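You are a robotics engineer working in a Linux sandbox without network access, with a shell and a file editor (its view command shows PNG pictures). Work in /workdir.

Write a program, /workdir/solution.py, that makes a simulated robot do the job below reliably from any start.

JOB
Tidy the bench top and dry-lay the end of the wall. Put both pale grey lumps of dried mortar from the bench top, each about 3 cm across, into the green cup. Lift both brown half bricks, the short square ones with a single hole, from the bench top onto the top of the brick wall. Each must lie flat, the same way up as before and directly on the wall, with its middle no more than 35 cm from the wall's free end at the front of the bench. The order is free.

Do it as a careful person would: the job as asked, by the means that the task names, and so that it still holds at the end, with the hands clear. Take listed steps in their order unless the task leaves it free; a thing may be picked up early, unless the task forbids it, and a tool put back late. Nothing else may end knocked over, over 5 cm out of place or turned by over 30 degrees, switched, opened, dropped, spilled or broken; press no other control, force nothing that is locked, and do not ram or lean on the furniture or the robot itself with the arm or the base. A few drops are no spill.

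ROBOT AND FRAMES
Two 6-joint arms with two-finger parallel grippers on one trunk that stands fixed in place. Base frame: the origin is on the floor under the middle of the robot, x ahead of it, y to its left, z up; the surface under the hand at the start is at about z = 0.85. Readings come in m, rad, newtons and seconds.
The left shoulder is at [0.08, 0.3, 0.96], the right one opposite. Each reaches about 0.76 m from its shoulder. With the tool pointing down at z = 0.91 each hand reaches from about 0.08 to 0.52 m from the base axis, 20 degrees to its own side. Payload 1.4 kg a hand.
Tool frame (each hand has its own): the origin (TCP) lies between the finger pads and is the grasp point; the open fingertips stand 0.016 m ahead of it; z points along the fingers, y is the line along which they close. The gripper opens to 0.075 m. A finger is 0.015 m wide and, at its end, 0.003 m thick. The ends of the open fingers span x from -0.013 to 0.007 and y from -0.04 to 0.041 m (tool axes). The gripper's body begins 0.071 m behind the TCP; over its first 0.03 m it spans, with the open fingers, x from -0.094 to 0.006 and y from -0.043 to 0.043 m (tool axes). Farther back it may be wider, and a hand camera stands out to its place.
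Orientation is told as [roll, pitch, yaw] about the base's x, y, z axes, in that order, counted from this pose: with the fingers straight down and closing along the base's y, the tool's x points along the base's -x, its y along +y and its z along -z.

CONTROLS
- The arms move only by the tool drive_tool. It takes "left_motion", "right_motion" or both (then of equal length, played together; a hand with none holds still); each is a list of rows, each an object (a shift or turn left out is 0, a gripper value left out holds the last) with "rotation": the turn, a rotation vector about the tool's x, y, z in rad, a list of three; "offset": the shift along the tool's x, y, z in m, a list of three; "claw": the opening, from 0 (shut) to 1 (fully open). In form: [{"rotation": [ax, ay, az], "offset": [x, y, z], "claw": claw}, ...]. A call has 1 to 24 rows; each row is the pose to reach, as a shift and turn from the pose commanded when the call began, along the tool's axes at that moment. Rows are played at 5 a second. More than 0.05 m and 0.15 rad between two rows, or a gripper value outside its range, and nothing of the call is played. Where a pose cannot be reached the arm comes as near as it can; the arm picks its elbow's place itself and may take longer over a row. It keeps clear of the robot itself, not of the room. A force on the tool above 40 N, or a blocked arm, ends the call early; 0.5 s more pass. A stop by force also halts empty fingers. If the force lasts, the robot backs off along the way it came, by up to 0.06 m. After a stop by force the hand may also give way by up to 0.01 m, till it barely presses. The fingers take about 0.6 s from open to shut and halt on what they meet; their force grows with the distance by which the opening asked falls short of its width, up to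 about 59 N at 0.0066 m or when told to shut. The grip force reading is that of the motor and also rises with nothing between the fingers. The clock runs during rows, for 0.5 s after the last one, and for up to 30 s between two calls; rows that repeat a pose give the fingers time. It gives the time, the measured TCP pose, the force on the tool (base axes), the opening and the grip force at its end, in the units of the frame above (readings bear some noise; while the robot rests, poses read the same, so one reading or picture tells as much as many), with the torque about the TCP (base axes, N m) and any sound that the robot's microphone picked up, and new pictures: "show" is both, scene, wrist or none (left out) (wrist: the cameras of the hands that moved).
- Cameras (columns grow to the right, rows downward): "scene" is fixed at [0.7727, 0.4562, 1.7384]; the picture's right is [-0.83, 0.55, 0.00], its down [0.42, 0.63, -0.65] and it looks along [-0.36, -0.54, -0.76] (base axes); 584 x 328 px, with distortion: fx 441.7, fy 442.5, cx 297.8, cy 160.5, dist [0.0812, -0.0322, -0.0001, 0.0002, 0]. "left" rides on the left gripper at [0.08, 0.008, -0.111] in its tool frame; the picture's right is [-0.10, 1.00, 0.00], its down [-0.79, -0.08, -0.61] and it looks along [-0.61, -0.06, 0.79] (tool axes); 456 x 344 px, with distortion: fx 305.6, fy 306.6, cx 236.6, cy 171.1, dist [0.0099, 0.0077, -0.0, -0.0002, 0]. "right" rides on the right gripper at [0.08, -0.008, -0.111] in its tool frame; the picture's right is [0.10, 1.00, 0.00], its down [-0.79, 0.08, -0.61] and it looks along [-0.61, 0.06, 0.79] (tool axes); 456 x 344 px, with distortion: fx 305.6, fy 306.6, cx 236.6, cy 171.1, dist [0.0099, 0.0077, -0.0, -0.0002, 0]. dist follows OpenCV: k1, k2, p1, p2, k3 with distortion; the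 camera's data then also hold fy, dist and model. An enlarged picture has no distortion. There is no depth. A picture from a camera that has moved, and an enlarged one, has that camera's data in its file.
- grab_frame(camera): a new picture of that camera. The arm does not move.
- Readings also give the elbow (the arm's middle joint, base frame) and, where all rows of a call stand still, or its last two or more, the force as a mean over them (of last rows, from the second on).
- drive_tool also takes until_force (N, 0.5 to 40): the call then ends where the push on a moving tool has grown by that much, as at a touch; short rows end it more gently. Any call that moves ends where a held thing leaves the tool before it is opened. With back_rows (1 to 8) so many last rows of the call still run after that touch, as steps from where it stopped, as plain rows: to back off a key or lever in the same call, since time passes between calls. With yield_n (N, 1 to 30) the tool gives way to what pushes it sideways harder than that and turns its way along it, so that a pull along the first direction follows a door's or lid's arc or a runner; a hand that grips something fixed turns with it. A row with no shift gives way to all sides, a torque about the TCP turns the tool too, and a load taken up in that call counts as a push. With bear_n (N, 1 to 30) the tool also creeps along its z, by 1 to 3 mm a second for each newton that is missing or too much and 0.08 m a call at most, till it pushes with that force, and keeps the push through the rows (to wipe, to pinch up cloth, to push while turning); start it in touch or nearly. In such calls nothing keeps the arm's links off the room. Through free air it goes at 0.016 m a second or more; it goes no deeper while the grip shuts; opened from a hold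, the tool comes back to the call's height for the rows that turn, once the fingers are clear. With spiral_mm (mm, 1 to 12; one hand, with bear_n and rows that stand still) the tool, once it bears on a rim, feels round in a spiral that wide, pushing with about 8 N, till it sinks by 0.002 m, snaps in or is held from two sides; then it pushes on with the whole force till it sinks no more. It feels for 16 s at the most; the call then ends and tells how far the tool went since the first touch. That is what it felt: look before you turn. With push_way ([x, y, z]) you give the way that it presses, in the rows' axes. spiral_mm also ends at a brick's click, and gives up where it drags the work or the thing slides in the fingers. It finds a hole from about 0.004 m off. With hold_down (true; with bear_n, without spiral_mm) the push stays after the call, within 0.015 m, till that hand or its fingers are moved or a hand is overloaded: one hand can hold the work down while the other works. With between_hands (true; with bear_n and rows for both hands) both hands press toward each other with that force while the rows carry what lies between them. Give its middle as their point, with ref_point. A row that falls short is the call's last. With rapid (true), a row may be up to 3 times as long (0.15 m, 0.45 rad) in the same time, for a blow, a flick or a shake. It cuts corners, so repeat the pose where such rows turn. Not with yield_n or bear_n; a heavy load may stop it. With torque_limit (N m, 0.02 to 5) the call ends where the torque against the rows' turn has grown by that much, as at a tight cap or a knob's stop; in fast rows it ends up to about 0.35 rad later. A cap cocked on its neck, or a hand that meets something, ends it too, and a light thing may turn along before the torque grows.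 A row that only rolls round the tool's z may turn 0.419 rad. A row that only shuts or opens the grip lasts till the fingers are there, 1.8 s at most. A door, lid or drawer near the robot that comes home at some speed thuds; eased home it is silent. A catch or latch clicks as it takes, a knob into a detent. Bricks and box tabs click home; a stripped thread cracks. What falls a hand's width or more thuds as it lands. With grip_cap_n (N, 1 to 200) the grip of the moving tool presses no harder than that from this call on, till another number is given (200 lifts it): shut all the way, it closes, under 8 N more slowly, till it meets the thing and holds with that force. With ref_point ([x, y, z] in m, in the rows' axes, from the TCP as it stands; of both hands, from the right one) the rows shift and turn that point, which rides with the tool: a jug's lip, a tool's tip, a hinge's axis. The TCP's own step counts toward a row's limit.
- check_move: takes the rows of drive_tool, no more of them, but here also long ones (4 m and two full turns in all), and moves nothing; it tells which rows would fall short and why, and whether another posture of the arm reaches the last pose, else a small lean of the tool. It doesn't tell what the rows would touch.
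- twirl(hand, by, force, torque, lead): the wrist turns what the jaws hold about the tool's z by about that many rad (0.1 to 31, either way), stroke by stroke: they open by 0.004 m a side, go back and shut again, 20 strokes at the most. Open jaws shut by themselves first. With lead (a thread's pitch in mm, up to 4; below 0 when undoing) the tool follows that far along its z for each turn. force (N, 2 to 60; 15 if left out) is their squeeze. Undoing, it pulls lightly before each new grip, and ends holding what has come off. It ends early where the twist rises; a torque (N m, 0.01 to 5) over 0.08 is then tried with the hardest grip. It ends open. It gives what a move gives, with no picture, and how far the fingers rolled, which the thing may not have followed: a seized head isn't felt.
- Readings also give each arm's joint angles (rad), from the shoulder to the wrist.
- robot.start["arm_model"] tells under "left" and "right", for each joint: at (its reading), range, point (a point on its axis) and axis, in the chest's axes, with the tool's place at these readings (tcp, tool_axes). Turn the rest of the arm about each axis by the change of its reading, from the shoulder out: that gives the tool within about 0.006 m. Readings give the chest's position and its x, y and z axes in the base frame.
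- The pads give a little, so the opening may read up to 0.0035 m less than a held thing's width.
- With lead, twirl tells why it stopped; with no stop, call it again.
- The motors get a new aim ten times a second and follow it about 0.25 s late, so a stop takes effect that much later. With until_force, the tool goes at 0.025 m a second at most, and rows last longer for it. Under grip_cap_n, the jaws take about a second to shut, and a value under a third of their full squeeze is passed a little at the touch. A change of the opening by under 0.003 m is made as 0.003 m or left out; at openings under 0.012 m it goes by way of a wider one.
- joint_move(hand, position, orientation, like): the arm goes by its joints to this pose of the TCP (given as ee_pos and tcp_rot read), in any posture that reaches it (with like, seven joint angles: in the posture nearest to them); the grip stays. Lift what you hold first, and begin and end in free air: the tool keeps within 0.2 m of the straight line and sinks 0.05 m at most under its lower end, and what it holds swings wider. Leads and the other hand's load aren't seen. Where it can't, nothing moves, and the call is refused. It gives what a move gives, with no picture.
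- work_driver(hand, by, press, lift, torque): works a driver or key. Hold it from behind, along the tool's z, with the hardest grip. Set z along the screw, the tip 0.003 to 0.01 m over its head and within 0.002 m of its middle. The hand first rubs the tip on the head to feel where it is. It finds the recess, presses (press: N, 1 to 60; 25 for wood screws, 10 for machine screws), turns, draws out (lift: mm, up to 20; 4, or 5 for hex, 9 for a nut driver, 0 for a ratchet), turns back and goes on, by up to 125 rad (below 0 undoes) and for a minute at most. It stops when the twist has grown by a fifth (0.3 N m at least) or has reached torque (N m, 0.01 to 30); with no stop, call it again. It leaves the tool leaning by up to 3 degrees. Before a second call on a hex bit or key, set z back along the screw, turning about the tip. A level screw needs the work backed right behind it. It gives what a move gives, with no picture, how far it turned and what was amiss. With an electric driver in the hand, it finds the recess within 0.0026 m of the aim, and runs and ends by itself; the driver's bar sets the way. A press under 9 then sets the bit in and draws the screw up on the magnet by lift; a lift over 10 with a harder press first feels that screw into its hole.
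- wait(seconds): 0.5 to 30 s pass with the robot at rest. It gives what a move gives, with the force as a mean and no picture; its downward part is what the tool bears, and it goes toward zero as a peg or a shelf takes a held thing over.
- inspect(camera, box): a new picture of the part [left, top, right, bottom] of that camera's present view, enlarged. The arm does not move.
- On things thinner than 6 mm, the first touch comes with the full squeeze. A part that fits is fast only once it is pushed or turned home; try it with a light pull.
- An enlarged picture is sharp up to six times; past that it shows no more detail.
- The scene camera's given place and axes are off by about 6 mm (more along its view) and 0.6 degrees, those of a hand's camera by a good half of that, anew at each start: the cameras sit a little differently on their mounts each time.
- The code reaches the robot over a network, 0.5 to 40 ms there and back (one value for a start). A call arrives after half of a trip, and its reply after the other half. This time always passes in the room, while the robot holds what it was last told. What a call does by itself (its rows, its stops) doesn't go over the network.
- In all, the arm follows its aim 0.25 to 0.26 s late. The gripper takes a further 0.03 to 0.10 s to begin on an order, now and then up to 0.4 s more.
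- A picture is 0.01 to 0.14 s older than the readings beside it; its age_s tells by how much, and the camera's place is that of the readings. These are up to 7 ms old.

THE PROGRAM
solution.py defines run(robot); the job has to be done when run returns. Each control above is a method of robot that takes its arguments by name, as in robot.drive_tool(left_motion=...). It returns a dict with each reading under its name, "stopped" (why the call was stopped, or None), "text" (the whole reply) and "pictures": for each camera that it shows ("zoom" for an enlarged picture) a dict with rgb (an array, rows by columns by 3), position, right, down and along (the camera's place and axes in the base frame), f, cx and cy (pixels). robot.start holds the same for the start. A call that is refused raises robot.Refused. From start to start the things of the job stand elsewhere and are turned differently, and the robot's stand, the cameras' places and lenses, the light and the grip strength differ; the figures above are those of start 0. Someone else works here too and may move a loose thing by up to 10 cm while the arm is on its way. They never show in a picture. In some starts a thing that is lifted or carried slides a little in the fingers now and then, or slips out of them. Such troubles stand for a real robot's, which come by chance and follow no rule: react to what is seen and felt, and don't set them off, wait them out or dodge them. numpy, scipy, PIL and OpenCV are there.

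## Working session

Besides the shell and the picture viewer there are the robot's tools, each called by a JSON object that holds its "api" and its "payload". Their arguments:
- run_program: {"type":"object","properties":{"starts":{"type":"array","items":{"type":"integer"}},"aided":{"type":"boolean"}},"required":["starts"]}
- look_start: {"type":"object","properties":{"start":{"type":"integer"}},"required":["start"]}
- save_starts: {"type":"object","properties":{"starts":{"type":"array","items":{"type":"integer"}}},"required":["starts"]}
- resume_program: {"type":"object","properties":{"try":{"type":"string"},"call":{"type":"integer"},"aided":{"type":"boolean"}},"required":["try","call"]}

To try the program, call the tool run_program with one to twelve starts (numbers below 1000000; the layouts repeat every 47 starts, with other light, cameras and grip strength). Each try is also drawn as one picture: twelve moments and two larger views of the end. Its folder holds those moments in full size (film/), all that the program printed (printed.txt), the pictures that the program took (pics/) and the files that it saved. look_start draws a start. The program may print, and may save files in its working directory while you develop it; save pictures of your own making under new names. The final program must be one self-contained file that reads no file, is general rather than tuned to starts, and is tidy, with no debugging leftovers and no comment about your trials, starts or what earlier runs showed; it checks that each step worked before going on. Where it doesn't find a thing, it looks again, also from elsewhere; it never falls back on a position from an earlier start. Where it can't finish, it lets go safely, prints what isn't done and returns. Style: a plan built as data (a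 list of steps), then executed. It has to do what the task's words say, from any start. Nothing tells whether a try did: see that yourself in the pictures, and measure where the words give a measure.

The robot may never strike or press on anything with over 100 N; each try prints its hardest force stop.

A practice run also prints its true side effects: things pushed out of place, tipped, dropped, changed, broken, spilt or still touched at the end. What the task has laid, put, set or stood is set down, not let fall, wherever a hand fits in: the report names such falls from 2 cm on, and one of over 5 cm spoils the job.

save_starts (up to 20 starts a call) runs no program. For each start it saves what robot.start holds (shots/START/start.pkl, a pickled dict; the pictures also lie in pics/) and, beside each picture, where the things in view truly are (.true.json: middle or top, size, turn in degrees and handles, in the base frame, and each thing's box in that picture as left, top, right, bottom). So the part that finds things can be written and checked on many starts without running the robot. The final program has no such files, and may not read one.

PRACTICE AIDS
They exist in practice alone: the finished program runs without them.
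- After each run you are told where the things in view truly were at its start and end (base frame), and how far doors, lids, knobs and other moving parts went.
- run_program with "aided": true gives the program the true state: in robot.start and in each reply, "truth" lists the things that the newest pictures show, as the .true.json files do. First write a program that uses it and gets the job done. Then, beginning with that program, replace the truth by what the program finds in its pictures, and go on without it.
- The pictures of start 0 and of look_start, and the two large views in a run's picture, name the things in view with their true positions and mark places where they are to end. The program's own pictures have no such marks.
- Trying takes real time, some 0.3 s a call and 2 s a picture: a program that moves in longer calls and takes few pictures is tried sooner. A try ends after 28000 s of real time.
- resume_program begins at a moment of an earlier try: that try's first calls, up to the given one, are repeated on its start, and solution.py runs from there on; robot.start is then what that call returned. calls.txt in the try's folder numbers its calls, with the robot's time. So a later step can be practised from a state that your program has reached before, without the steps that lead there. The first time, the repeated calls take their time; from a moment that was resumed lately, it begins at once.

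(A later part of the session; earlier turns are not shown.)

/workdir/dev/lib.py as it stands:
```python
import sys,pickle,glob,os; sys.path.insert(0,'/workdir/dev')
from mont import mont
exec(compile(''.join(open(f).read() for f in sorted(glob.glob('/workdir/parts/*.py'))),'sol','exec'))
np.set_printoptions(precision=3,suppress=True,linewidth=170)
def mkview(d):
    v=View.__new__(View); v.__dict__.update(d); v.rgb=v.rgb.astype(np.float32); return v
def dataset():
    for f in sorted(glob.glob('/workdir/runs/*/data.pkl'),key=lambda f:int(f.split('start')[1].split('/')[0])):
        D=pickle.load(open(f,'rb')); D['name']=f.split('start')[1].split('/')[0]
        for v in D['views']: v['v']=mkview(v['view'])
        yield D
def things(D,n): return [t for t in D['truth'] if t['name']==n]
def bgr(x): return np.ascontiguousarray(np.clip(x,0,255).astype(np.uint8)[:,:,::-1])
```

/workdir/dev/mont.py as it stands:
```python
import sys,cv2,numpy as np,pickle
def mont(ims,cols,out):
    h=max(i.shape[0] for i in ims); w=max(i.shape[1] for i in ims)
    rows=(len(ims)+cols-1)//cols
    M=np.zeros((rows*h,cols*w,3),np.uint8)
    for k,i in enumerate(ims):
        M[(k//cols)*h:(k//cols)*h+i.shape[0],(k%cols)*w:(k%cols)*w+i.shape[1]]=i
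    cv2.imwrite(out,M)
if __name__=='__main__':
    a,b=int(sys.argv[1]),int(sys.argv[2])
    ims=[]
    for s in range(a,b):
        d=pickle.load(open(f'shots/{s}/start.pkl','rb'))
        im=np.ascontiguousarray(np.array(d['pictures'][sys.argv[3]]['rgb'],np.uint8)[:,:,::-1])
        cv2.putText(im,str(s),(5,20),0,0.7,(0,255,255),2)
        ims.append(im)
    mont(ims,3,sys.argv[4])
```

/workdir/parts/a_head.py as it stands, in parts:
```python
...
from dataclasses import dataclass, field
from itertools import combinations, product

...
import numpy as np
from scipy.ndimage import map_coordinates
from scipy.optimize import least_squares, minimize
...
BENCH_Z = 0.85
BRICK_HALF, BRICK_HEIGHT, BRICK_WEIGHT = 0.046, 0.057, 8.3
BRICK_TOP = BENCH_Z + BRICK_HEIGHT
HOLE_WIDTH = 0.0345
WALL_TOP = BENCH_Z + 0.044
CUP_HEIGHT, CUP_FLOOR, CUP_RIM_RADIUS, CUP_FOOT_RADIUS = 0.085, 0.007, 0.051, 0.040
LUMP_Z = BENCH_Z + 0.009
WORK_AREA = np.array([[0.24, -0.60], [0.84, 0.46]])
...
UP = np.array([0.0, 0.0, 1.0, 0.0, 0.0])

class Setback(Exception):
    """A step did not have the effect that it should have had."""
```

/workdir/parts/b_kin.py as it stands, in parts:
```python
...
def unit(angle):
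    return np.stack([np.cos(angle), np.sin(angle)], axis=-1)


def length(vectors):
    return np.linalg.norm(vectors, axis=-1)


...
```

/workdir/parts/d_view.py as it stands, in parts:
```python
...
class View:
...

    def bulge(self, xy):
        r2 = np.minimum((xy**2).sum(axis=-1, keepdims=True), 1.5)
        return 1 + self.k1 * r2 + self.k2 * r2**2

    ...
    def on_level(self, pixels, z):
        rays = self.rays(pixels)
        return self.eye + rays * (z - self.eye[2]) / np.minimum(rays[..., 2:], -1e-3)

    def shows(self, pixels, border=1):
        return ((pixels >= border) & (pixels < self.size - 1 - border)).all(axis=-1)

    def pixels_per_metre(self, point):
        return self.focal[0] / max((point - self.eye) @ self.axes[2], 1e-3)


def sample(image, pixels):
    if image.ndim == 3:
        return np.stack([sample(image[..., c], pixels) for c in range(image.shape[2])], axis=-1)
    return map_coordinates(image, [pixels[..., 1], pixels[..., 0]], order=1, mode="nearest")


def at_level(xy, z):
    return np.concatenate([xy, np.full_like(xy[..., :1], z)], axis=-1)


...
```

View /workdir/dev/m.png

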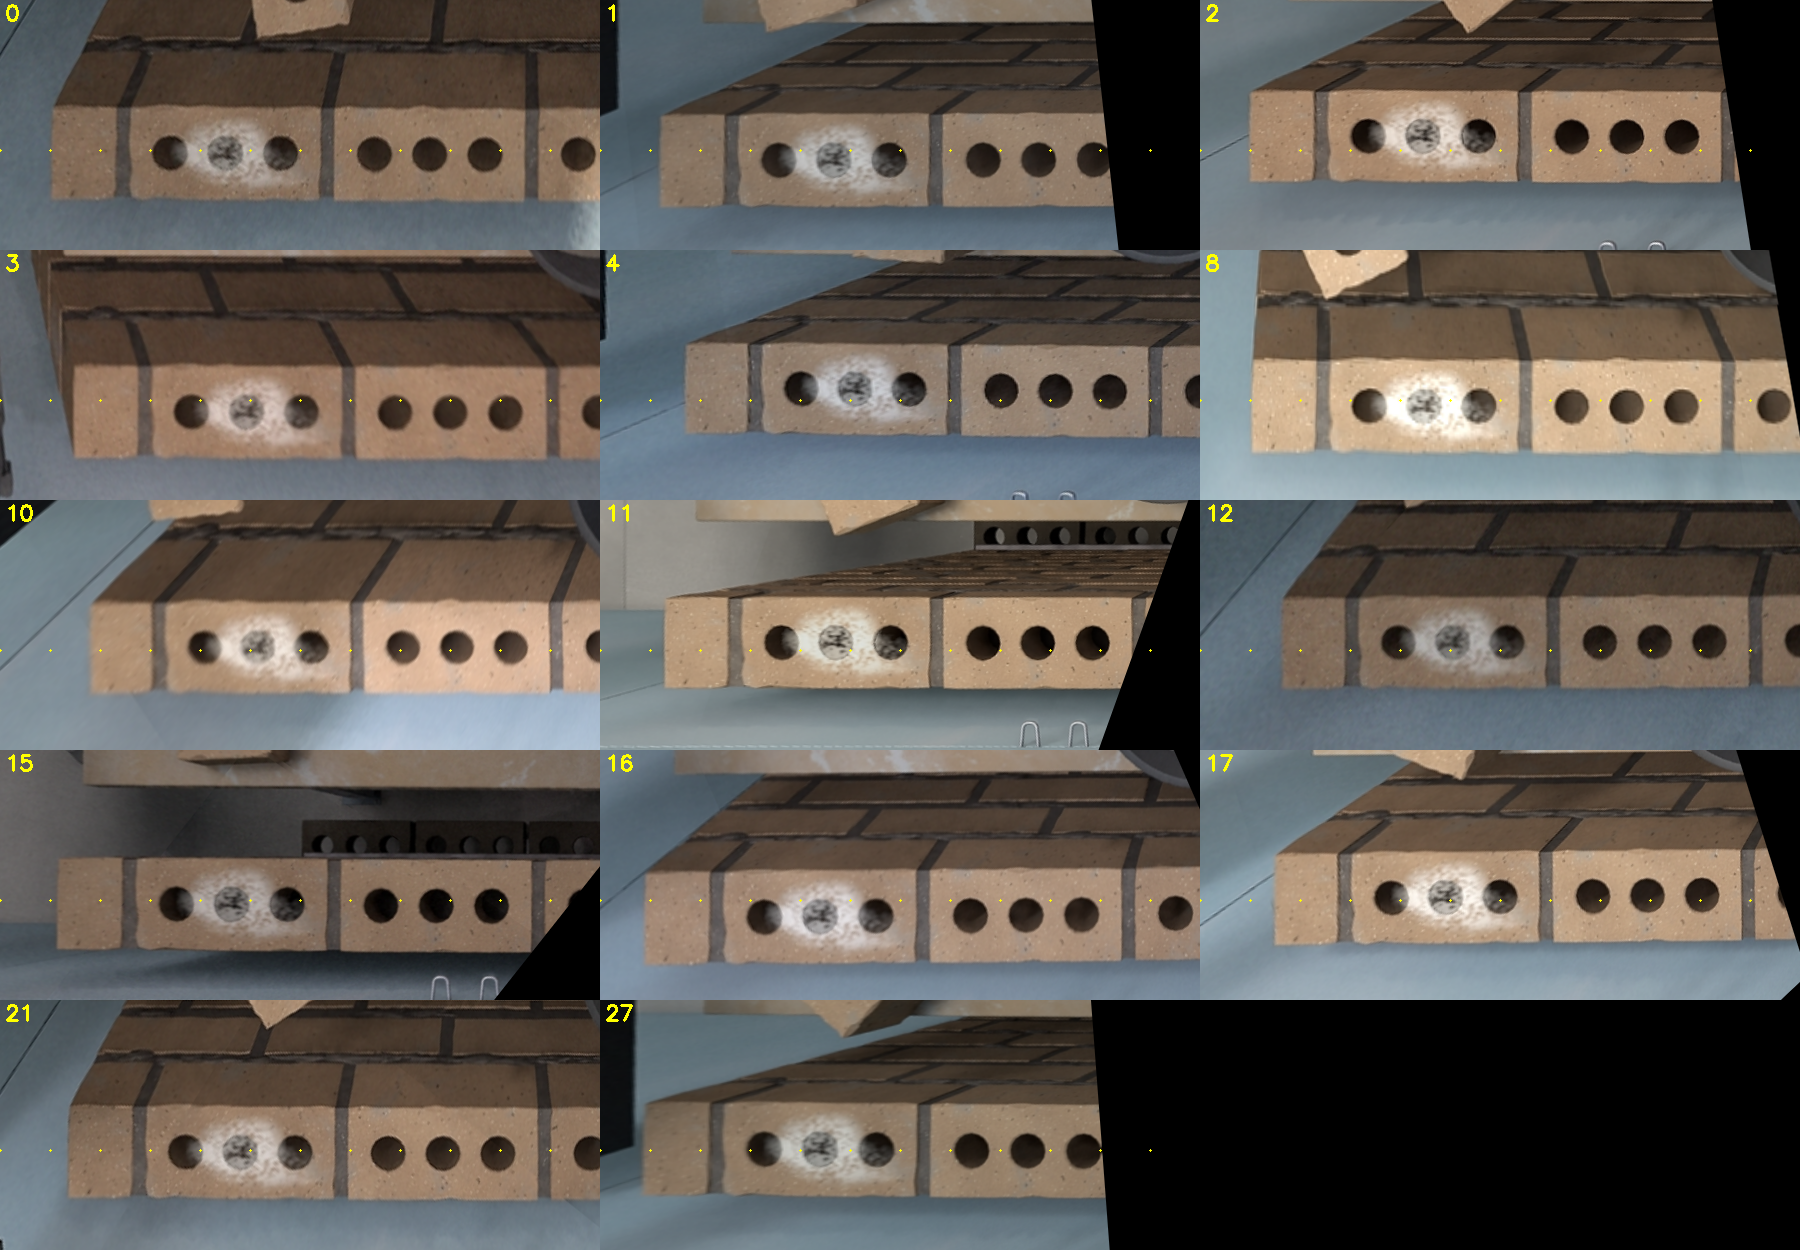

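View /workdir/dev/m2.png

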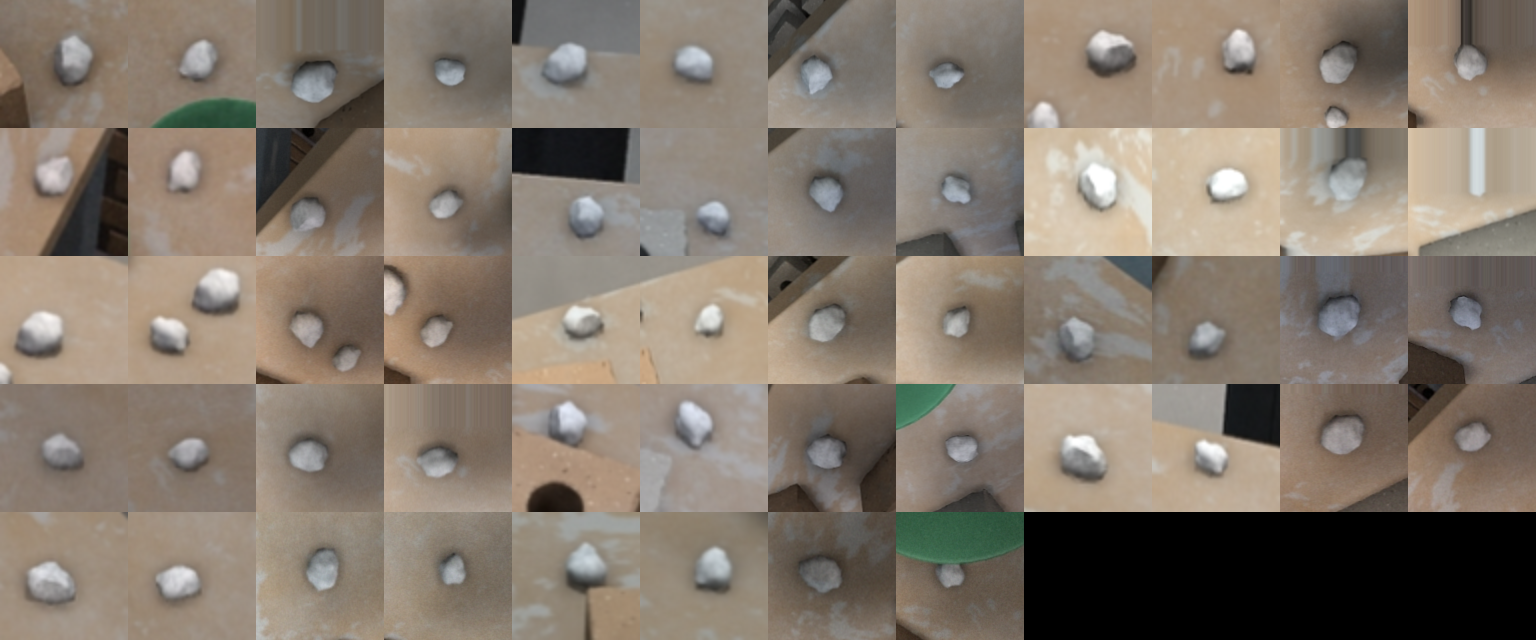

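```bash
cd /workdir; python3 - <<'E'
s=open('parts/d_view.py').read()
s=s.replace('''    def bulge(self, xy):''','''    @cached_property
    def tones(self):
        """Logarithms of brightness, of red against blue (warmth) and of green against both."""
        red, green, blue = cv2.split(np.log(cv2.GaussianBlur(self.rgb, (0, 0), 0.8) + 6))
        return np.dstack([(red + green + blue) / 3, red - blue, green - (red + blue) / 2])

    @cached_property
    def bench_tone(self):
        """The tones of the bench top and the bricks: the warmer part of what is in view."""
        _, tones, seen = self.from_above(BENCH_Z, cell=0.006)
        tones = tones[seen & (tones[..., LIGHT] > np.median(self.tones[..., LIGHT]) - 0.2)]
        if len(tones) < 10:
            tones = self.tones.reshape(-1, 3)
        return np.median(tones[tones[:, WARMTH] >= np.percentile(tones[:, WARMTH], 85) - 0.15], 0)

    def tones_at(self, points):
        return sample(self.tones, self.pixels(points))

    def from_above(self, z, cell=CELL):
        """The work area at one level: the cells' places, their tones and which are in view."""
        grid = np.stack(np.meshgrid(*(np.arange(*span, cell) for span in WORK_AREA.T)), axis=-1)
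        pixels = self.pixels(at_level(grid, z))
        return grid, sample(self.tones, pixels), self.shows(pixels)

    def bulge(self, xy):''')
open('parts/d_view.py','w').write(s)
s=open('parts/a_head.py').read()
s=s.replace("from itertools","from functools import cached_property\nfrom itertools").replace("import map_coordinates","import map_coordinates, maximum_filter")
s=s.replace("\n\nclass Setback","\n# Pictures.\nLIGHT, WARMTH, GREEN = range(3)\nCELL = 0.002\n\n\nclass Setback")
open('parts/a_head.py','w').write(s)
E
cat > parts/e_find.py <<'E'
# ---------------------------------------------------------------- finding things

Brick = namedtuple("Brick", "hole yaw")
Lump = namedtuple("Lump", "middle width")
Wall = namedtuple("Wall", "end heading")
AROUND = unit(np.linspace(0, 2 * np.pi, 48, endpoint=False))


def peaks(grid, response, floor, apart, most=40):
    """The places of a map's local maxima, the strongest first."""
    found = (response > floor) & (response == maximum_filter(response, int(apart / CELL)))
    return grid[found][np.argsort(-response[found])][:most]


def shifted(image, offset):
    """The map's values at that offset (m) from each cell."""
    warp = np.c_[np.eye(2), -np.asarray(offset) / CELL]
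    return cv2.warpAffine(image, warp, image.shape[::-1], borderMode=cv2.BORDER_REPLICATE)


def find_pits(view, z):
    """Dark spots the size of a brick's hole, with a lighter face all round them."""
    grid, tones, seen = view.from_above(z)
    light = np.where(seen, tones[..., LIGHT], 0).astype(np.float32)
    face = cv2.GaussianBlur(light, (0, 0), 1.0)
    ring = np.sort([shifted(face, 0.027 * way) for way in AROUND[::3]], axis=0)
    depth = ring[2] - cv2.GaussianBlur(light, (0, 0), 0.007 / CELL)
    return peaks(grid, depth * seen, 0.3, 0.06)


def measure_hole(view, pit, z):
    """A round hole's middle at the level, and its apparent size against the true one."""
    middle, radii = pit, np.arange(0.008, 0.029, 0.0004)
    for _ in range(2):
        spokes = middle + AROUND[:, None] * radii[:, None]
        rise = np.gradient(np.exp(view.tones_at(at_level(spokes, z))[..., LIGHT]), axis=1)
        weight = np.clip(rise - 0.6 * rise.max(axis=1, keepdims=True), 1e-9, None)
        edge = middle + AROUND * (weight @ radii / weight.sum(axis=1))[:, None]
        keep = np.ones(len(edge), bool)
        for slack in (0.15, 0.1, 0.06):
            centre, sizes, angle = cv2.fitEllipse(np.float32(1000 * (edge[keep] - pit)))
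            middle = pit + np.array(centre) / 1000
            radius = unit(np.radians([angle, angle + 90])) * np.array(sizes)[:, None] / 2000
            if not np.isfinite(radius).all() or min(sizes) < 10:
                return None
            keep = abs(length((edge - middle) @ np.linalg.inv(radius)) - 1) < slack
            if keep.mean() < 0.75:
                return None
    sight = middle - view.eye[:2]
    across = unit(np.arctan2(sight[0], -sight[1]))
    scale = 2 * length(radius @ across) / HOLE_WIDTH
    return (np.r_[middle, z], scale) if 0.78 < scale < 1.25 and max(sizes) < 1.4 * min(sizes) else None


def brick_outline(view, hole):
    """The yaw at which a half brick's edges fit best round the hole, and how clear they are."""
    angles = np.radians(np.arange(360))
    out, along = at_level(unit(angles), 0), at_level(unit(angles + np.pi / 2), 0)
    edges = (hole + BRICK_HALF * out)[:, None] + along[:, None] * np.linspace(-0.04, 0.04, 24)[:, None]

    def contrast(points):
        step = view.tones_at(points - 0.002 * out[:, None]) - view.tones_at(points + 0.002 * out[:, None])
        step = np.clip(step, -0.3, 0.3) * view.shows(view.pixels(points), 4)[..., None]
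        return length(step.mean(axis=1))

    facing = out @ (view.eye - hole) > BRICK_HALF
    score = (contrast(edges) + 0.5 * facing * contrast(edges - [0, 0, BRICK_HEIGHT])).reshape(4, 90)
    score = sum(np.roll(score.sum(axis=0), turn) for turn in range(-2, 3)) / 5
    return angles[score.argmax()], score.max() - np.median(score)


def find_bricks(view, z=BRICK_TOP, by_size=False):
    """The half bricks whose tops are near the level, and the holes of all other masonry.

    With by_size, a hole's apparent size tells its distance, which suits a near camera.
    """
    pits, bricks, others = find_pits(view, z), [], []
    for pit in pits:
        face = np.median(view.tones_at(at_level(pit + 0.032 * AROUND, z)), axis=0)
        single = (length(pits - pit) < 0.072).sum() == 1
        found = single and face[WARMTH] > view.bench_tone[WARMTH] - 0.1 and measure_hole(view, pit, z)
        if found:
            hole = view.eye + (found[0] - view.eye) / (found[1] if by_size else 1)
            yaw, clarity = brick_outline(view, hole)
            DEBUG.append((hole, found[1], clarity, face - view.bench_tone))  # DEV
            if clarity > 0.06:
                bricks.append(Brick(hole, yaw))
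                continue
        others.append(pit)
    return bricks, np.reshape(others, (-1, 2))


def find_wall(view):
    """The middle of the wall top's free end: a lit, warm band, a brick wide, that stops short."""
    def lit_brick(tones):
        return tones[..., LIGHT] + 1.5 * np.minimum(tones[..., WARMTH], view.bench_tone[WARMTH])

    grid, tones, seen = view.from_above(WALL_TOP)
    image, borders = lit_brick(tones).astype(np.float32), []
    for inward, middle, cells in (((0, 1), (0.14, -BRICK_HALF), (140, 1)),
                                  ((0, -1), (0.14, BRICK_HALF), (140, 1)),
                                  ((0, 1), (0.025, -BRICK_HALF), (20, 1)),
                                  ((0, -1), (0.025, BRICK_HALF), (20, 1))):
        step = shifted(image, 0.007 * np.array(inward)) - shifted(image, -0.007 * np.array(inward))
        borders.append(shifted(cv2.blur(np.clip(step, -0.3, 0.3) * seen, cells), middle))
    across = cv2.blur(image, (1, 36))
    beyond = np.max([shifted(across, (-gap, 0)) for gap in (0.005, 0.015, 0.025, 0.035)], axis=0)
    borders.append(np.minimum(shifted(across, (0.005, 0)) - beyond, 0.3) * seen)
    warm = cv2.blur(tones[..., WARMTH], (140, 36)) > view.bench_tone[WARMTH] - 0.15
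    score = (np.min(borders, axis=0) + 0.1 * np.mean(borders, axis=0)) * shifted(np.float32(warm), (0.14, 0))
    DEBUG.append(np.sort(score[score == maximum_filter(score, 15)])[::-1][:2])  # DEV
    ends = peaks(grid, score, 0.15, 0.03, most=1)
    if not len(ends):
        return None
    along, over = np.linspace(0.005, 0.33, 60), np.linspace(-0.04, 0.04, 30)
    outline = np.array([(x, side * BRICK_HALF) for side in (-1, 1) for x in along] + [(0, y) for y in over])
    inward = np.array([(0, -side) for side in (-1, 1) for _ in along] + [(1, 0) for _ in over])

    def misfit(guess):
        frame = unit(guess[2] + np.array([0, np.pi / 2]))
        inner, outer = (at_level(guess[:2] + (outline + sign * np.array([0.001, 0.003, 0.006])[:, None, None] * inward) @ frame, WALL_TOP)
                        for sign in (1, -1))
        return -np.tanh(2 * (lit_brick(view.tones_at(inner)) - lit_brick(view.tones_at(outer)))).mean()

    first = np.r_[ends[0], 0]
    fit = minimize(misfit, first, method="Nelder-Mead",
                   options={"initial_simplex": first + np.vstack([np.zeros(3), np.diag([0.003, 0.003, 0.02])])}).x
    return Wall(np.r_[fit[:2], WALL_TOP], fit[2])


def find_cup(view, by_size=False):
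    """The middle of the green cup's foot, from a cone fitted to its outline."""
    green = (view.tones[..., GREEN] > view.bench_tone[GREEN] + 0.17).astype(np.uint8)
    green = cv2.morphologyEx(green, cv2.MORPH_OPEN, np.ones((5, 5), np.uint8))
    blobs, _ = cv2.findContours(green, cv2.RETR_EXTERNAL, cv2.CHAIN_APPROX_NONE)
    levels = np.linspace(0, CUP_HEIGHT, 30)
    radii = np.linspace(CUP_FOOT_RADIUS, CUP_RIM_RADIUS, 30)
    for blob in sorted(blobs, key=cv2.contourArea, reverse=True)[:3]:
        first = view.on_level(blob[:, 0].mean(axis=0), BENCH_Z + CUP_HEIGHT / 2)
        area = cv2.contourArea(blob) / view.pixels_per_metre(first)**2
        hull = cv2.convexHull(blob)
        edge = np.array([p for p in blob[::2, 0].astype(float)
                         if cv2.pointPolygonTest(hull, p, True) < 2 and view.shows(p, 3)])
        if not (0.003 < area < 0.03 and in_work_area(first) and len(edge) > 20):
            continue
        rays = view.rays(edge)

        def gaps(guess):
            tilt = Rotation.from_rotvec([*guess[3:], 0]).as_matrix()
            rim = guess[:3] + [0, 0, CUP_HEIGHT]
            eye, ways = (view.eye - rim) @ tilt + [0, 0, CUP_HEIGHT], rays @ tilt
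            hits = eye[:2] + (ways[:, :2] / ways[:, 2:])[:, None] * (levels - eye[2])[:, None]
            return (length(hits) - radii).min(axis=1)

        trust = np.array([0.4, 0.04, 0.04]) * (1 if by_size else 100)
        fit = least_squares(lambda g: np.r_[gaps(g), trust * (g[2:] - [BENCH_Z, 0, 0])],
                            np.r_[first[:2], BENCH_Z, 0, 0], loss="soft_l1", f_scale=0.001,
                            x_scale=[1, 1, 1, 10, 10]).x
        DEBUG.append((fit, np.median(abs(gaps(fit))), np.median(gaps(fit)), area))  # DEV
        if np.median(abs(gaps(fit))) < 0.004:
            return fit[:3]
    return None


def in_work_area(point):
    return bool(((WORK_AREA[0] < point[:2]) & (point[:2] < WORK_AREA[1])).all())


def best_loop(gain):
    """For each spoke the index of its radius on the closed, smooth loop with the most gain."""
    spokes, count = gain.shape
    jump = -0.004 * np.subtract.outer(np.arange(count), np.arange(count))**2
    total, came_from = np.zeros(count), []
    for row in np.tile(gain, (3, 1)):
        came_from.append((total + jump).argmax(axis=1))
        total = (total + jump).max(axis=1) + row
    path = [total.argmax()]
    for sources in came_from[:0:-1]:
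        path.append(sources[path[-1]])
    return np.array(path[::-1][spokes:2 * spokes])


def measure_lump(view, point):
    """The lump near the point, if the spot has its sharp outline, pale top and shaded foot."""
    sight = (point - view.eye) / length(point - view.eye)
    across = np.cross(sight, UP[:3]) / length(sight[:2])
    plane = np.array([across, np.cross(across, sight)])
    radii, shift, bench = np.arange(0, 0.032, 0.0007), np.zeros(2), view.bench_tone
    for _ in range(3):
        tones = view.tones_at(point + (shift + AROUND[:, None] * radii[:, None]) @ plane)
        step = np.roll(tones, -2, axis=1) - np.roll(tones, 2, axis=1)
        edge = np.minimum(abs(step[..., LIGHT]), 0.25) + 1.5 * np.clip(step[..., WARMTH], -0.05, 0.2)
        grey = np.clip(bench[WARMTH] - 0.2 - tones[..., WARMTH], -0.1, 0.02)
        gain = edge + 0.3 * np.cumsum(grey, axis=1) - 9 * ((radii < 0.005) | (radii > 0.024))
        loop = best_loop(gain)
        outline = shift + AROUND * radii[loop, None]
        moments = cv2.moments(np.float32(1000 * outline))
        shift = np.array([moments["m10"], moments["m01"]]) / moments["m00"] / 1000
    spokes, depth = np.arange(len(loop)), loop[:, None] - np.arange(len(radii))
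    inside, ring = tones[(depth > 1) & (radii > 0.002)], tones[(depth < -5) & (depth > -12)]
    top = np.percentile(inside[:, LIGHT], 90)
    foot = np.median(np.where(abs(depth - 1) <= 3, tones[..., LIGHT], 9).min(axis=1)[AROUND[:, 1] < -0.5])
    signs = {"size": 2 * np.sqrt(moments["m00"] / np.pi) / 1000,
             "grey": bench[WARMTH] - np.percentile(inside[:, WARMTH], 80),
             "green": np.median(inside[:, GREEN]) - bench[GREEN],
             "pale": top - np.percentile(ring[:, LIGHT], 75),
             "relief": top - foot,
             "shade": np.median(ring[:, LIGHT]) - foot,
             "spread": top - np.percentile(inside[:, LIGHT], 5),
             "outline": np.percentile(edge[spokes, loop], 25),
             "bench": np.mean(ring[:, WARMTH] > bench[WARMTH] - 0.2)}
    middle = point + shift @ plane
    return middle, np.ptp(outline[:, 0]), signs, point + outline @ plane


def lump_candidates(view):
    grid, tones, seen = view.from_above(LUMP_Z)
    warmth = tones[..., WARMTH] - view.bench_tone[WARMTH]
    pale = (tones[..., LIGHT] - np.clip(warmth, -0.3, 0)).astype(np.float32)
    soft = cv2.GaussianBlur(pale, (0, 0), 0.005 / CELL)
    ring = np.sort([shifted(soft, 0.03 * way) for way in AROUND[::4]], axis=0)
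    grey = cv2.GaussianBlur(warmth, (0, 0), 0.003 / CELL) < -0.15
    return peaks(grid, (soft - ring[8]) * seen * grey, 0.12, 0.04)


DEBUG = []  # DEV
E
cat > dev/t1.py <<'E'
exec(open('/workdir/dev/lib.py').read())
import time
for D in dataset():
    v=D['views'][0]['v']; t0=time.time()
    w=things(D,'brick wall top'); c=np.array(w[0]['top'][:2]) if w else np.array([0.5,-0.391])
    DEBUG.clear(); W=find_wall(v); o=f"{D['name']:>3} wall {((W.end[:2]-c+[0.18,0])*1e3).round(0)} {np.degrees(W.heading):.1f} {DEBUG[0].round(2)}"
    DEBUG.clear(); B,O=find_bricks(v)
    for h,sc,cl,face in DEBUG:
        t=min(things(D,'half brick'),key=lambda t:length(h[:2]-t['centre'][:2])); b=[b for b in B if (b.hole==h).all()]
        o+=f" | {((h[:2]-t['centre'][:2])*1e3).round(0)} {(np.degrees(b[0].yaw)-t['yaw']+45)%90-45 if b else 99:.0f} s{sc:.2f} c{cl:.2f} w{face[1]:.2f}"
    DEBUG.clear(); C=find_cup(v)
    o+=f" | n{len(O)} cup {((C[:2]-things(D,'mixing cup')[0]['centre'][:2])*1e3).round(0)} {DEBUG[-1][1]*1e3:.1f} {DEBUG[-1][2]*1e3:.1f} t{time.time()-t0:.1f}"
    print(o)
E
python3 dev/t1.py
```

```text
  0 wall [-19.  -2.] -0.3 [0.32 0.32] | [-6. -2.] 0 s1.02 c0.84 w0.14 | [-7. -3.] -1 s1.02 c0.94 w0.14 | [ 270. -169.] -10 s0.99 c0.42 w0.13 | n10 cup [-6. -1.] 0.4 0.1 t0.2
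  1 wall [-11. -10.] 0.1 [0.32 0.32] | [-1. -7.] 0 s1.01 c0.49 w0.14 | [-1. -8.] -1 s1.01 c0.75 w0.13 | n11 cup [-3. -4.] 0.6 -0.4 t0.1
  2 wall [-22.  15.] -0.1 [0.33 0.33] | [-12.  13.] 0 s1.01 c0.52 w0.16 | [-11.  13.] 0 s1.01 c0.77 w0.14 | n7 cup [-16.  16.] 0.7 -0.4 t0.1
  3 wall [  3. -11.] -0.3 [0.33 0.21] | [ 11. -10.] -1 s1.00 c0.80 w0.14 | n21 cup [ 12. -11.] 0.9 -0.7 t0.1
  4 wall [14. 13.] -0.5 [0.32 0.32] | [23.  9.] 1 s1.00 c0.82 w0.15 | n16 cup [20.  7.] 1.7 -1.7 t0.1
  8 wall [-19.  -5.] -0.2 [0.33 0.17] | [-8. -6.] 0 s1.01 c0.76 w0.14 | n16 cup [-5. -7.] 0.7 -0.4 t0.1
 10 wall [20.  3.] 0.0 [0.32 0.32] | [19. -4.] 2 s0.99 c0.67 w0.13 | [22. -1.] 2 s0.98 c0.75 w0.13 | n11 cup [ 10. -11.] 1.1 -1.0 t0.1
 11 wall [-6.  8.] -0.0 [0.33 0.3 ] | [1. 7.] 1 s1.00 c0.80 w0.12 | n23 cup [-1.  5.] 1.3 -1.3 t0.1
 12 wall [11.  7.] 0.1 [0.32 0.23] | [17.  6.] 1 s1.00 c0.86 w0.13 | n14 cup [12.  3.] 1.3 -0.1 t0.1
 15 wall [-14.  -2.] -0.5 [0.33 0.29] | [ 1. -3.] -1 s1.01 c0.82 w0.15 | [-1. -3.] -1 s1.00 c0.88 w0.14 | n17 cup [ 3. -2.] 1.0 -1.0 t0.1
 16 wall [-26. -18.] 0.4 [0.32 0.28] | [-14. -12.] 0 s1.01 c0.86 w0.13 | [ 449. -268.] 33 s0.99 c0.58 w0.13 | n11 cup [-17. -11.] 0.6 -0.2 t0.1
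 17 wall [4. 1.] 0.5 [0.32 0.32] | [9. 1.] 1 s1.00 c0.88 w0.13 | n13 cup [ 2. -2.] 1.3 -1.3 t0.1
 21 wall [-2. -1.] -0.4 [0.32 0.32] | n16 cup [ 8. -3.] 0.6 -0.4 t0.1
 27 wall [-28.   2.] -0.4 [0.32 0.25] | [-11.   3.] -1 s1.01 c0.84 w0.14 | n13 cup [-15.  11.] 1.5 1.1 t0.1
```

```bash
cd /workdir && ls -la . parts dev && cat parts/a_head.py parts/b_kin.py parts/c_arm.py
```

```text
.:
total 48
drwxr-xr-x  8 agent agent  4096 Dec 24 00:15 .
drwxr-xr-x 22 root  root   4096 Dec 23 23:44 ..
drwxr-xr-x  2 agent agent  4096 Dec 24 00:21 dev
drwxr-xr-x  2 agent agent  4096 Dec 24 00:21 parts
drwxr-xr-x  2 agent agent  4096 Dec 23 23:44 pics
drwxr-xr-x 26 agent agent  4096 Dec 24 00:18 runs
drwxr-xr-x 42 agent agent  4096 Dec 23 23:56 shots
-rw-r--r--  1 agent agent 15000 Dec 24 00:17 solution.py
drwxr-xr-x  3 agent agent  4096 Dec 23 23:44 start0

dev:
total 8688
drwxr-xr-x 2 agent agent    4096 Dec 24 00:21 .
drwxr-xr-x 8 agent agent    4096 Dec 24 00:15 ..
-rw-r--r-- 1 agent agent    1224 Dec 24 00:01 a1.py
-rw-r--r-- 1 agent agent    2643 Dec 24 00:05 a2.py
-rw-r--r-- 1 agent agent     529 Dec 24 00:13 a3.py
-rw-r--r-- 1 agent agent    2844 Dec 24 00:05 base.py
-rw-r--r-- 1 agent agent    1919 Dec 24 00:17 collect.py
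-rw-r--r-- 1 agent agent    1637 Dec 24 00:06 exp_common.py
-rw-r--r-- 1 agent agent     777 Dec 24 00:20 lib.py
-rw-r--r-- 1 agent agent 2357394 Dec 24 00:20 m.png
-rw-r--r-- 1 agent agent 2688452 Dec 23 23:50 m0.png
-rw-r--r-- 1 agent agent 2737957 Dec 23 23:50 m1.png
-rw-r--r-- 1 agent agent 1045036 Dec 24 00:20 m2.png
-rw-r--r-- 1 agent agent     701 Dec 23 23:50 mont.py
-rw-r--r-- 1 agent agent     274 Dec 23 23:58 mp.py
-rw-r--r-- 1 agent agent     905 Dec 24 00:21 t1.py
-rw-r--r-- 1 agent agent     705 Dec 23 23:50 tab.py
-rw-r--r-- 1 agent agent    2166 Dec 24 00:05 vis.py

parts:
total 44
drwxr-xr-x 2 agent agent  4096 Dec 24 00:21 .
drwxr-xr-x 8 agent agent  4096 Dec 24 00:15 ..
-rw-r--r-- 1 agent agent  2046 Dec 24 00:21 a_head.py
-rw-r--r-- 1 agent agent  2574 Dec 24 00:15 b_kin.py
-rw-r--r-- 1 agent agent  4744 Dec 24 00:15 c_arm.py
-rw-r--r-- 1 agent agent  5055 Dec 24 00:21 d_view.py
-rw-r--r-- 1 agent agent 11893 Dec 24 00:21 e_find.py
"""Lay two half bricks on the end of a wall and put two mortar lumps into a cup.

The scene camera maps the bench, and a hand's camera corrects the aim before each
contact. A half brick is wider than the gripper opens, so the right hand pinches it
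between its hole and one side. The left hand sets the lumps down inside the cup.

A pose is (x, y, z, heading, lean): the fingers always close along a level line,
heading turns the hand about the vertical, and lean tips it forward from straight down.
"""
from collections import namedtuple
from dataclasses import dataclass, field
from functools import cached_property
from itertools import combinations, product

import cv2
import numpy as np
from scipy.ndimage import map_coordinates, maximum_filter
from scipy.optimize import least_squares, minimize
from scipy.spatial.transform import Rotation

# The things of the job (m, N).
BENCH_Z = 0.85
BRICK_HALF, BRICK_HEIGHT, BRICK_WEIGHT = 0.046, 0.057, 8.3
BRICK_TOP = BENCH_Z + BRICK_HEIGHT
HOLE_WIDTH = 0.0345
WALL_TOP = BENCH_Z + 0.044
CUP_HEIGHT, CUP_FLOOR, CUP_RIM_RADIUS, CUP_FOOT_RADIUS = 0.085, 0.007, 0.051, 0.040
LUMP_Z = BENCH_Z + 0.009
WORK_AREA = np.array([[0.24, -0.60], [0.84, 0.46]])

# The robot (m, rad, N m / rad).
SHOULDER = {"left": np.array([0.06, 0.3, 0.96]), "right": np.array([0.06, -0.3, 0.96])}
JOINT_AXES = np.eye(3)[[2, 1, 1, 1, 0, 2]]
LINKS = np.array([[0.02, 0, 0], [0, 0, 0.264], [-0.06, 0, 0.245], [0, 0, 0.0738],
                  [0, 0, 0], [0.044, 0, 0.1666]])
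JOINT_LOW = np.array([-2.5, -1.5, 0.33, -1.53, -1.53, -2.05])
JOINT_HIGH = np.array([2.5, 2.0, 3.0, 1.53, 1.53, 2.05])
STIFFNESS = np.array([80.0, 80.0, 80.0, 10.0, 10.0, 10.0])
FULL_OPENING = 0.075
POINTING_DOWN = np.diag([-1.0, 1.0, -1.0])
PARKED = {"left": np.array([0.17, 0.47, 1.0, 1.0, 0.2]),
          "right": np.array([0.24, -0.28, 1.0, 0.1, 0.2])}
UP = np.array([0.0, 0.0, 1.0, 0.0, 0.0])

# Pictures.
LIGHT, WARMTH, GREEN = range(3)
CELL = 0.002


class Setback(Exception):
    """A step did not have the effect that it should have had."""


# ---------------------------------------------------------------- kinematics

def unit(angle):
    return np.stack([np.cos(angle), np.sin(angle)], axis=-1)


def length(vectors):
    return np.linalg.norm(vectors, axis=-1)


def tool_axes(pose):
    return Rotation.from_euler("ZY", pose[..., 3:5] * [1, -1]).as_matrix() @ POINTING_DOWN


def solve_joints(side, place, axes):
    """Joint angles for tool poses; beyond the reach the elbow comes out straight."""
    wrist = place - axes @ LINKS[5] - SHOULDER[side]
    swing = np.arctan2(wrist[..., 1], wrist[..., 0])
    local = Rotation.from_rotvec(-swing[..., None] * JOINT_AXES[0]).as_matrix() @ axes
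    pitch = np.arctan2(local[..., 0, 2], local[..., 2, 2]) % (2 * np.pi)
    yaw = -np.arcsin(np.clip(local[..., 1, 2], -1, 1))
    roll = np.arctan2(local[..., 1, 0], local[..., 1, 1])
    out = length(wrist[..., :2]) - LINKS[0, 0] - LINKS[3, 2] * np.sin(pitch)
    rise = wrist[..., 2] - LINKS[3, 2] * np.cos(pitch)
    upper, fore = length(LINKS[1:3])
    bend = np.arccos(np.clip((out**2 + rise**2 - upper**2 - fore**2) / (2 * upper * fore), -1, 1))
    lift = np.arctan2(out, rise) - np.arctan2(fore * np.sin(bend), upper + fore * np.cos(bend))
    elbow = bend - np.arctan2(LINKS[2, 0], LINKS[2, 2])
    return np.stack([swing, lift, elbow, pitch - lift - elbow, yaw, roll], axis=-1)


def joints_at(side, poses):
    return solve_joints(side, poses[..., :3], tool_axes(poses))


def reachable(side, poses, spare=1.0):
    """Which poses the arm reaches; spare keeps room for later corrections."""
    joints = joints_at(side, poses)
    margin = spare * np.array([0.1, 0.1, 0.2, 0.06, 0.1, 0.1])
    return ((joints > JOINT_LOW + margin) & (joints < JOINT_HIGH - margin)).all(axis=-1)


def follow_chain(side, joints):
    """The tool's place and axes, and how fast each joint raises the tool."""
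    place, axes, hinges = SHOULDER[side], np.eye(3), []
    for angle, axis, link in zip(joints, JOINT_AXES, LINKS):
        hinges.append((place, axes @ axis))
        axes = axes @ Rotation.from_rotvec(angle * axis).as_matrix()
        place = place + axes @ link
    return place, axes, np.array([np.cross(axis, place - at)[2] for at, axis in hinges])


def trace(corners, step=0.012):
    """Poses along the straight legs between the corners, the first one included."""
    poses = [corners[0]]
    for a, b in zip(corners, corners[1:]):
        count = int(max(length(b[:3] - a[:3]), 0.3 * length(b[3:] - a[3:])) / step) + 1
        poses.extend(np.linspace(a, b, count + 1)[1:])
    return np.array(poses)


# ---------------------------------------------------------------- one arm

class Arm:
    """Drives one soft arm: aims above the goal by the sag under a load and trims out the rest."""

    def __init__(self, robot, side):
        self.robot, self.side, self.reading = robot, side, robot.start
        self.load = 0.0
        self.take_stock()

    @property
    def place(self):
        return np.array(self.reading[self.side + "_ee_pos"])

    @property
    def axes(self):
        turn = Rotation.from_euler("xyz", self.reading[self.side + "_tcp_rot"])
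        return turn.as_matrix() @ POINTING_DOWN

    @property
    def pose(self):
        _, pitch, yaw = self.reading[self.side + "_tcp_rot"]
        return np.r_[self.place, yaw, -pitch]

    @property
    def opening(self):
        return self.reading[self.side + "_grip_width"]

    def sag(self, joints, load):
        return load * follow_chain(self.side, joints)[2] / STIFFNESS

    def take_stock(self):
        """Start afresh from where the arm is."""
        joints = solve_joints(self.side, self.place, self.axes)
        self.command = joints + self.sag(joints, self.load)
        self.goal, self.trim = self.pose, np.zeros(6)

    def drive(self, rows, **options):
        self.reading = self.robot.drive_tool(**{self.side + "_motion": rows}, **options)
        if self.reading["stopped"]:
            reason = self.reading["stopped"]
            self.reading = self.robot.wait(seconds=1.0)
            if self.opening < 0.008:
                self.load = 0.0
            self.take_stock()
            raise Setback(f"the {self.side} arm was stopped: {reason}")

    def play(self, poses, load=None):
        """Pass through the poses, one a row, while the load changes evenly to the given one."""
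        loads = np.linspace(self.load, self.load if load is None else load, len(poses) + 1)[1:]
        commands = [joints + self.sag(joints, weight) + self.trim
                    for joints, weight in zip(joints_at(self.side, poses), loads)]
        for first in range(0, len(poses), 24):
            origin, frame, _ = follow_chain(self.side, self.command)
            rows = []
            for command in commands[first:first + 24]:
                place, axes, _ = follow_chain(self.side, command)
                rows.append({"offset": ((place - origin) @ frame).tolist(),
                             "rotation": Rotation.from_matrix(frame.T @ axes).as_rotvec().tolist()})
            last = first + len(rows) - 1
            self.command, self.goal, self.load = commands[last], poses[last], loads[last]
            self.drive(rows)

    def move(self, *corners, step=0.025):
        poses = trace([self.goal, *corners], step)
        self.play(np.vstack([poses[1:], poses[-1]]))

    def bear(self, load):
        """Take up a load or hand it over to its support, without moving."""
        self.play(np.tile(self.goal, (6, 1)), load)

    def settle(self, within=0.002, rounds=6):
        """Trim the command until the tool is at its goal; gives the distance that is left."""
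        for _ in range(rounds):
            if length(self.place - self.goal[:3]) < within:
                break
            miss = joints_at(self.side, self.goal) - solve_joints(self.side, self.place, self.axes)
            self.trim = np.clip(self.trim + np.clip(miss, -0.03, 0.03), -0.05, 0.05)
            self.play(np.tile(self.goal, (2, 1)))
        return length(self.place - self.goal[:3])

    def grip(self, opening, force=200):
        claw = float(np.clip(opening / FULL_OPENING, 0, 1))
        self.drive([{"claw": claw}] * 3, grip_cap_n=force)

    def park(self):
        """Rise clear of the bench and fold the arm out of the scene camera's way."""
        parked = PARKED[self.side]
        if length(self.goal - parked) < 1e-6:
            return
        self.move(risen(self.side, self.goal), parked)
        turn = Rotation.from_matrix(tool_axes(parked) @ POINTING_DOWN)
        self.reading = self.robot.joint_move(hand=self.side, position=parked[:3].tolist(),
                                             orientation=turn.as_euler("xyz").tolist())
        self.command, self.trim = joints_at(self.side, parked), np.zeros(6)

    def look(self):
        return View(self.robot.grab_frame(camera=self.side)["pictures"][self.side])


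def risen(side, pose, height=1.0):
    """The pose raised to the height, leaning more or drawn in where the reach asks for it."""
    inward = np.r_[SHOULDER[side][:2] - pose[:2], 0, 0, 0]
    change = [0, 0, 0, 0, 1.0] if pose[4] < 0.3 else 0.2 * inward / length(inward)
    options = pose + UP * max(height - pose[2], 0) + np.outer(np.linspace(0, 1, 41), change)
    return options[np.argmax(reachable(side, options, spare=0.6))]
```

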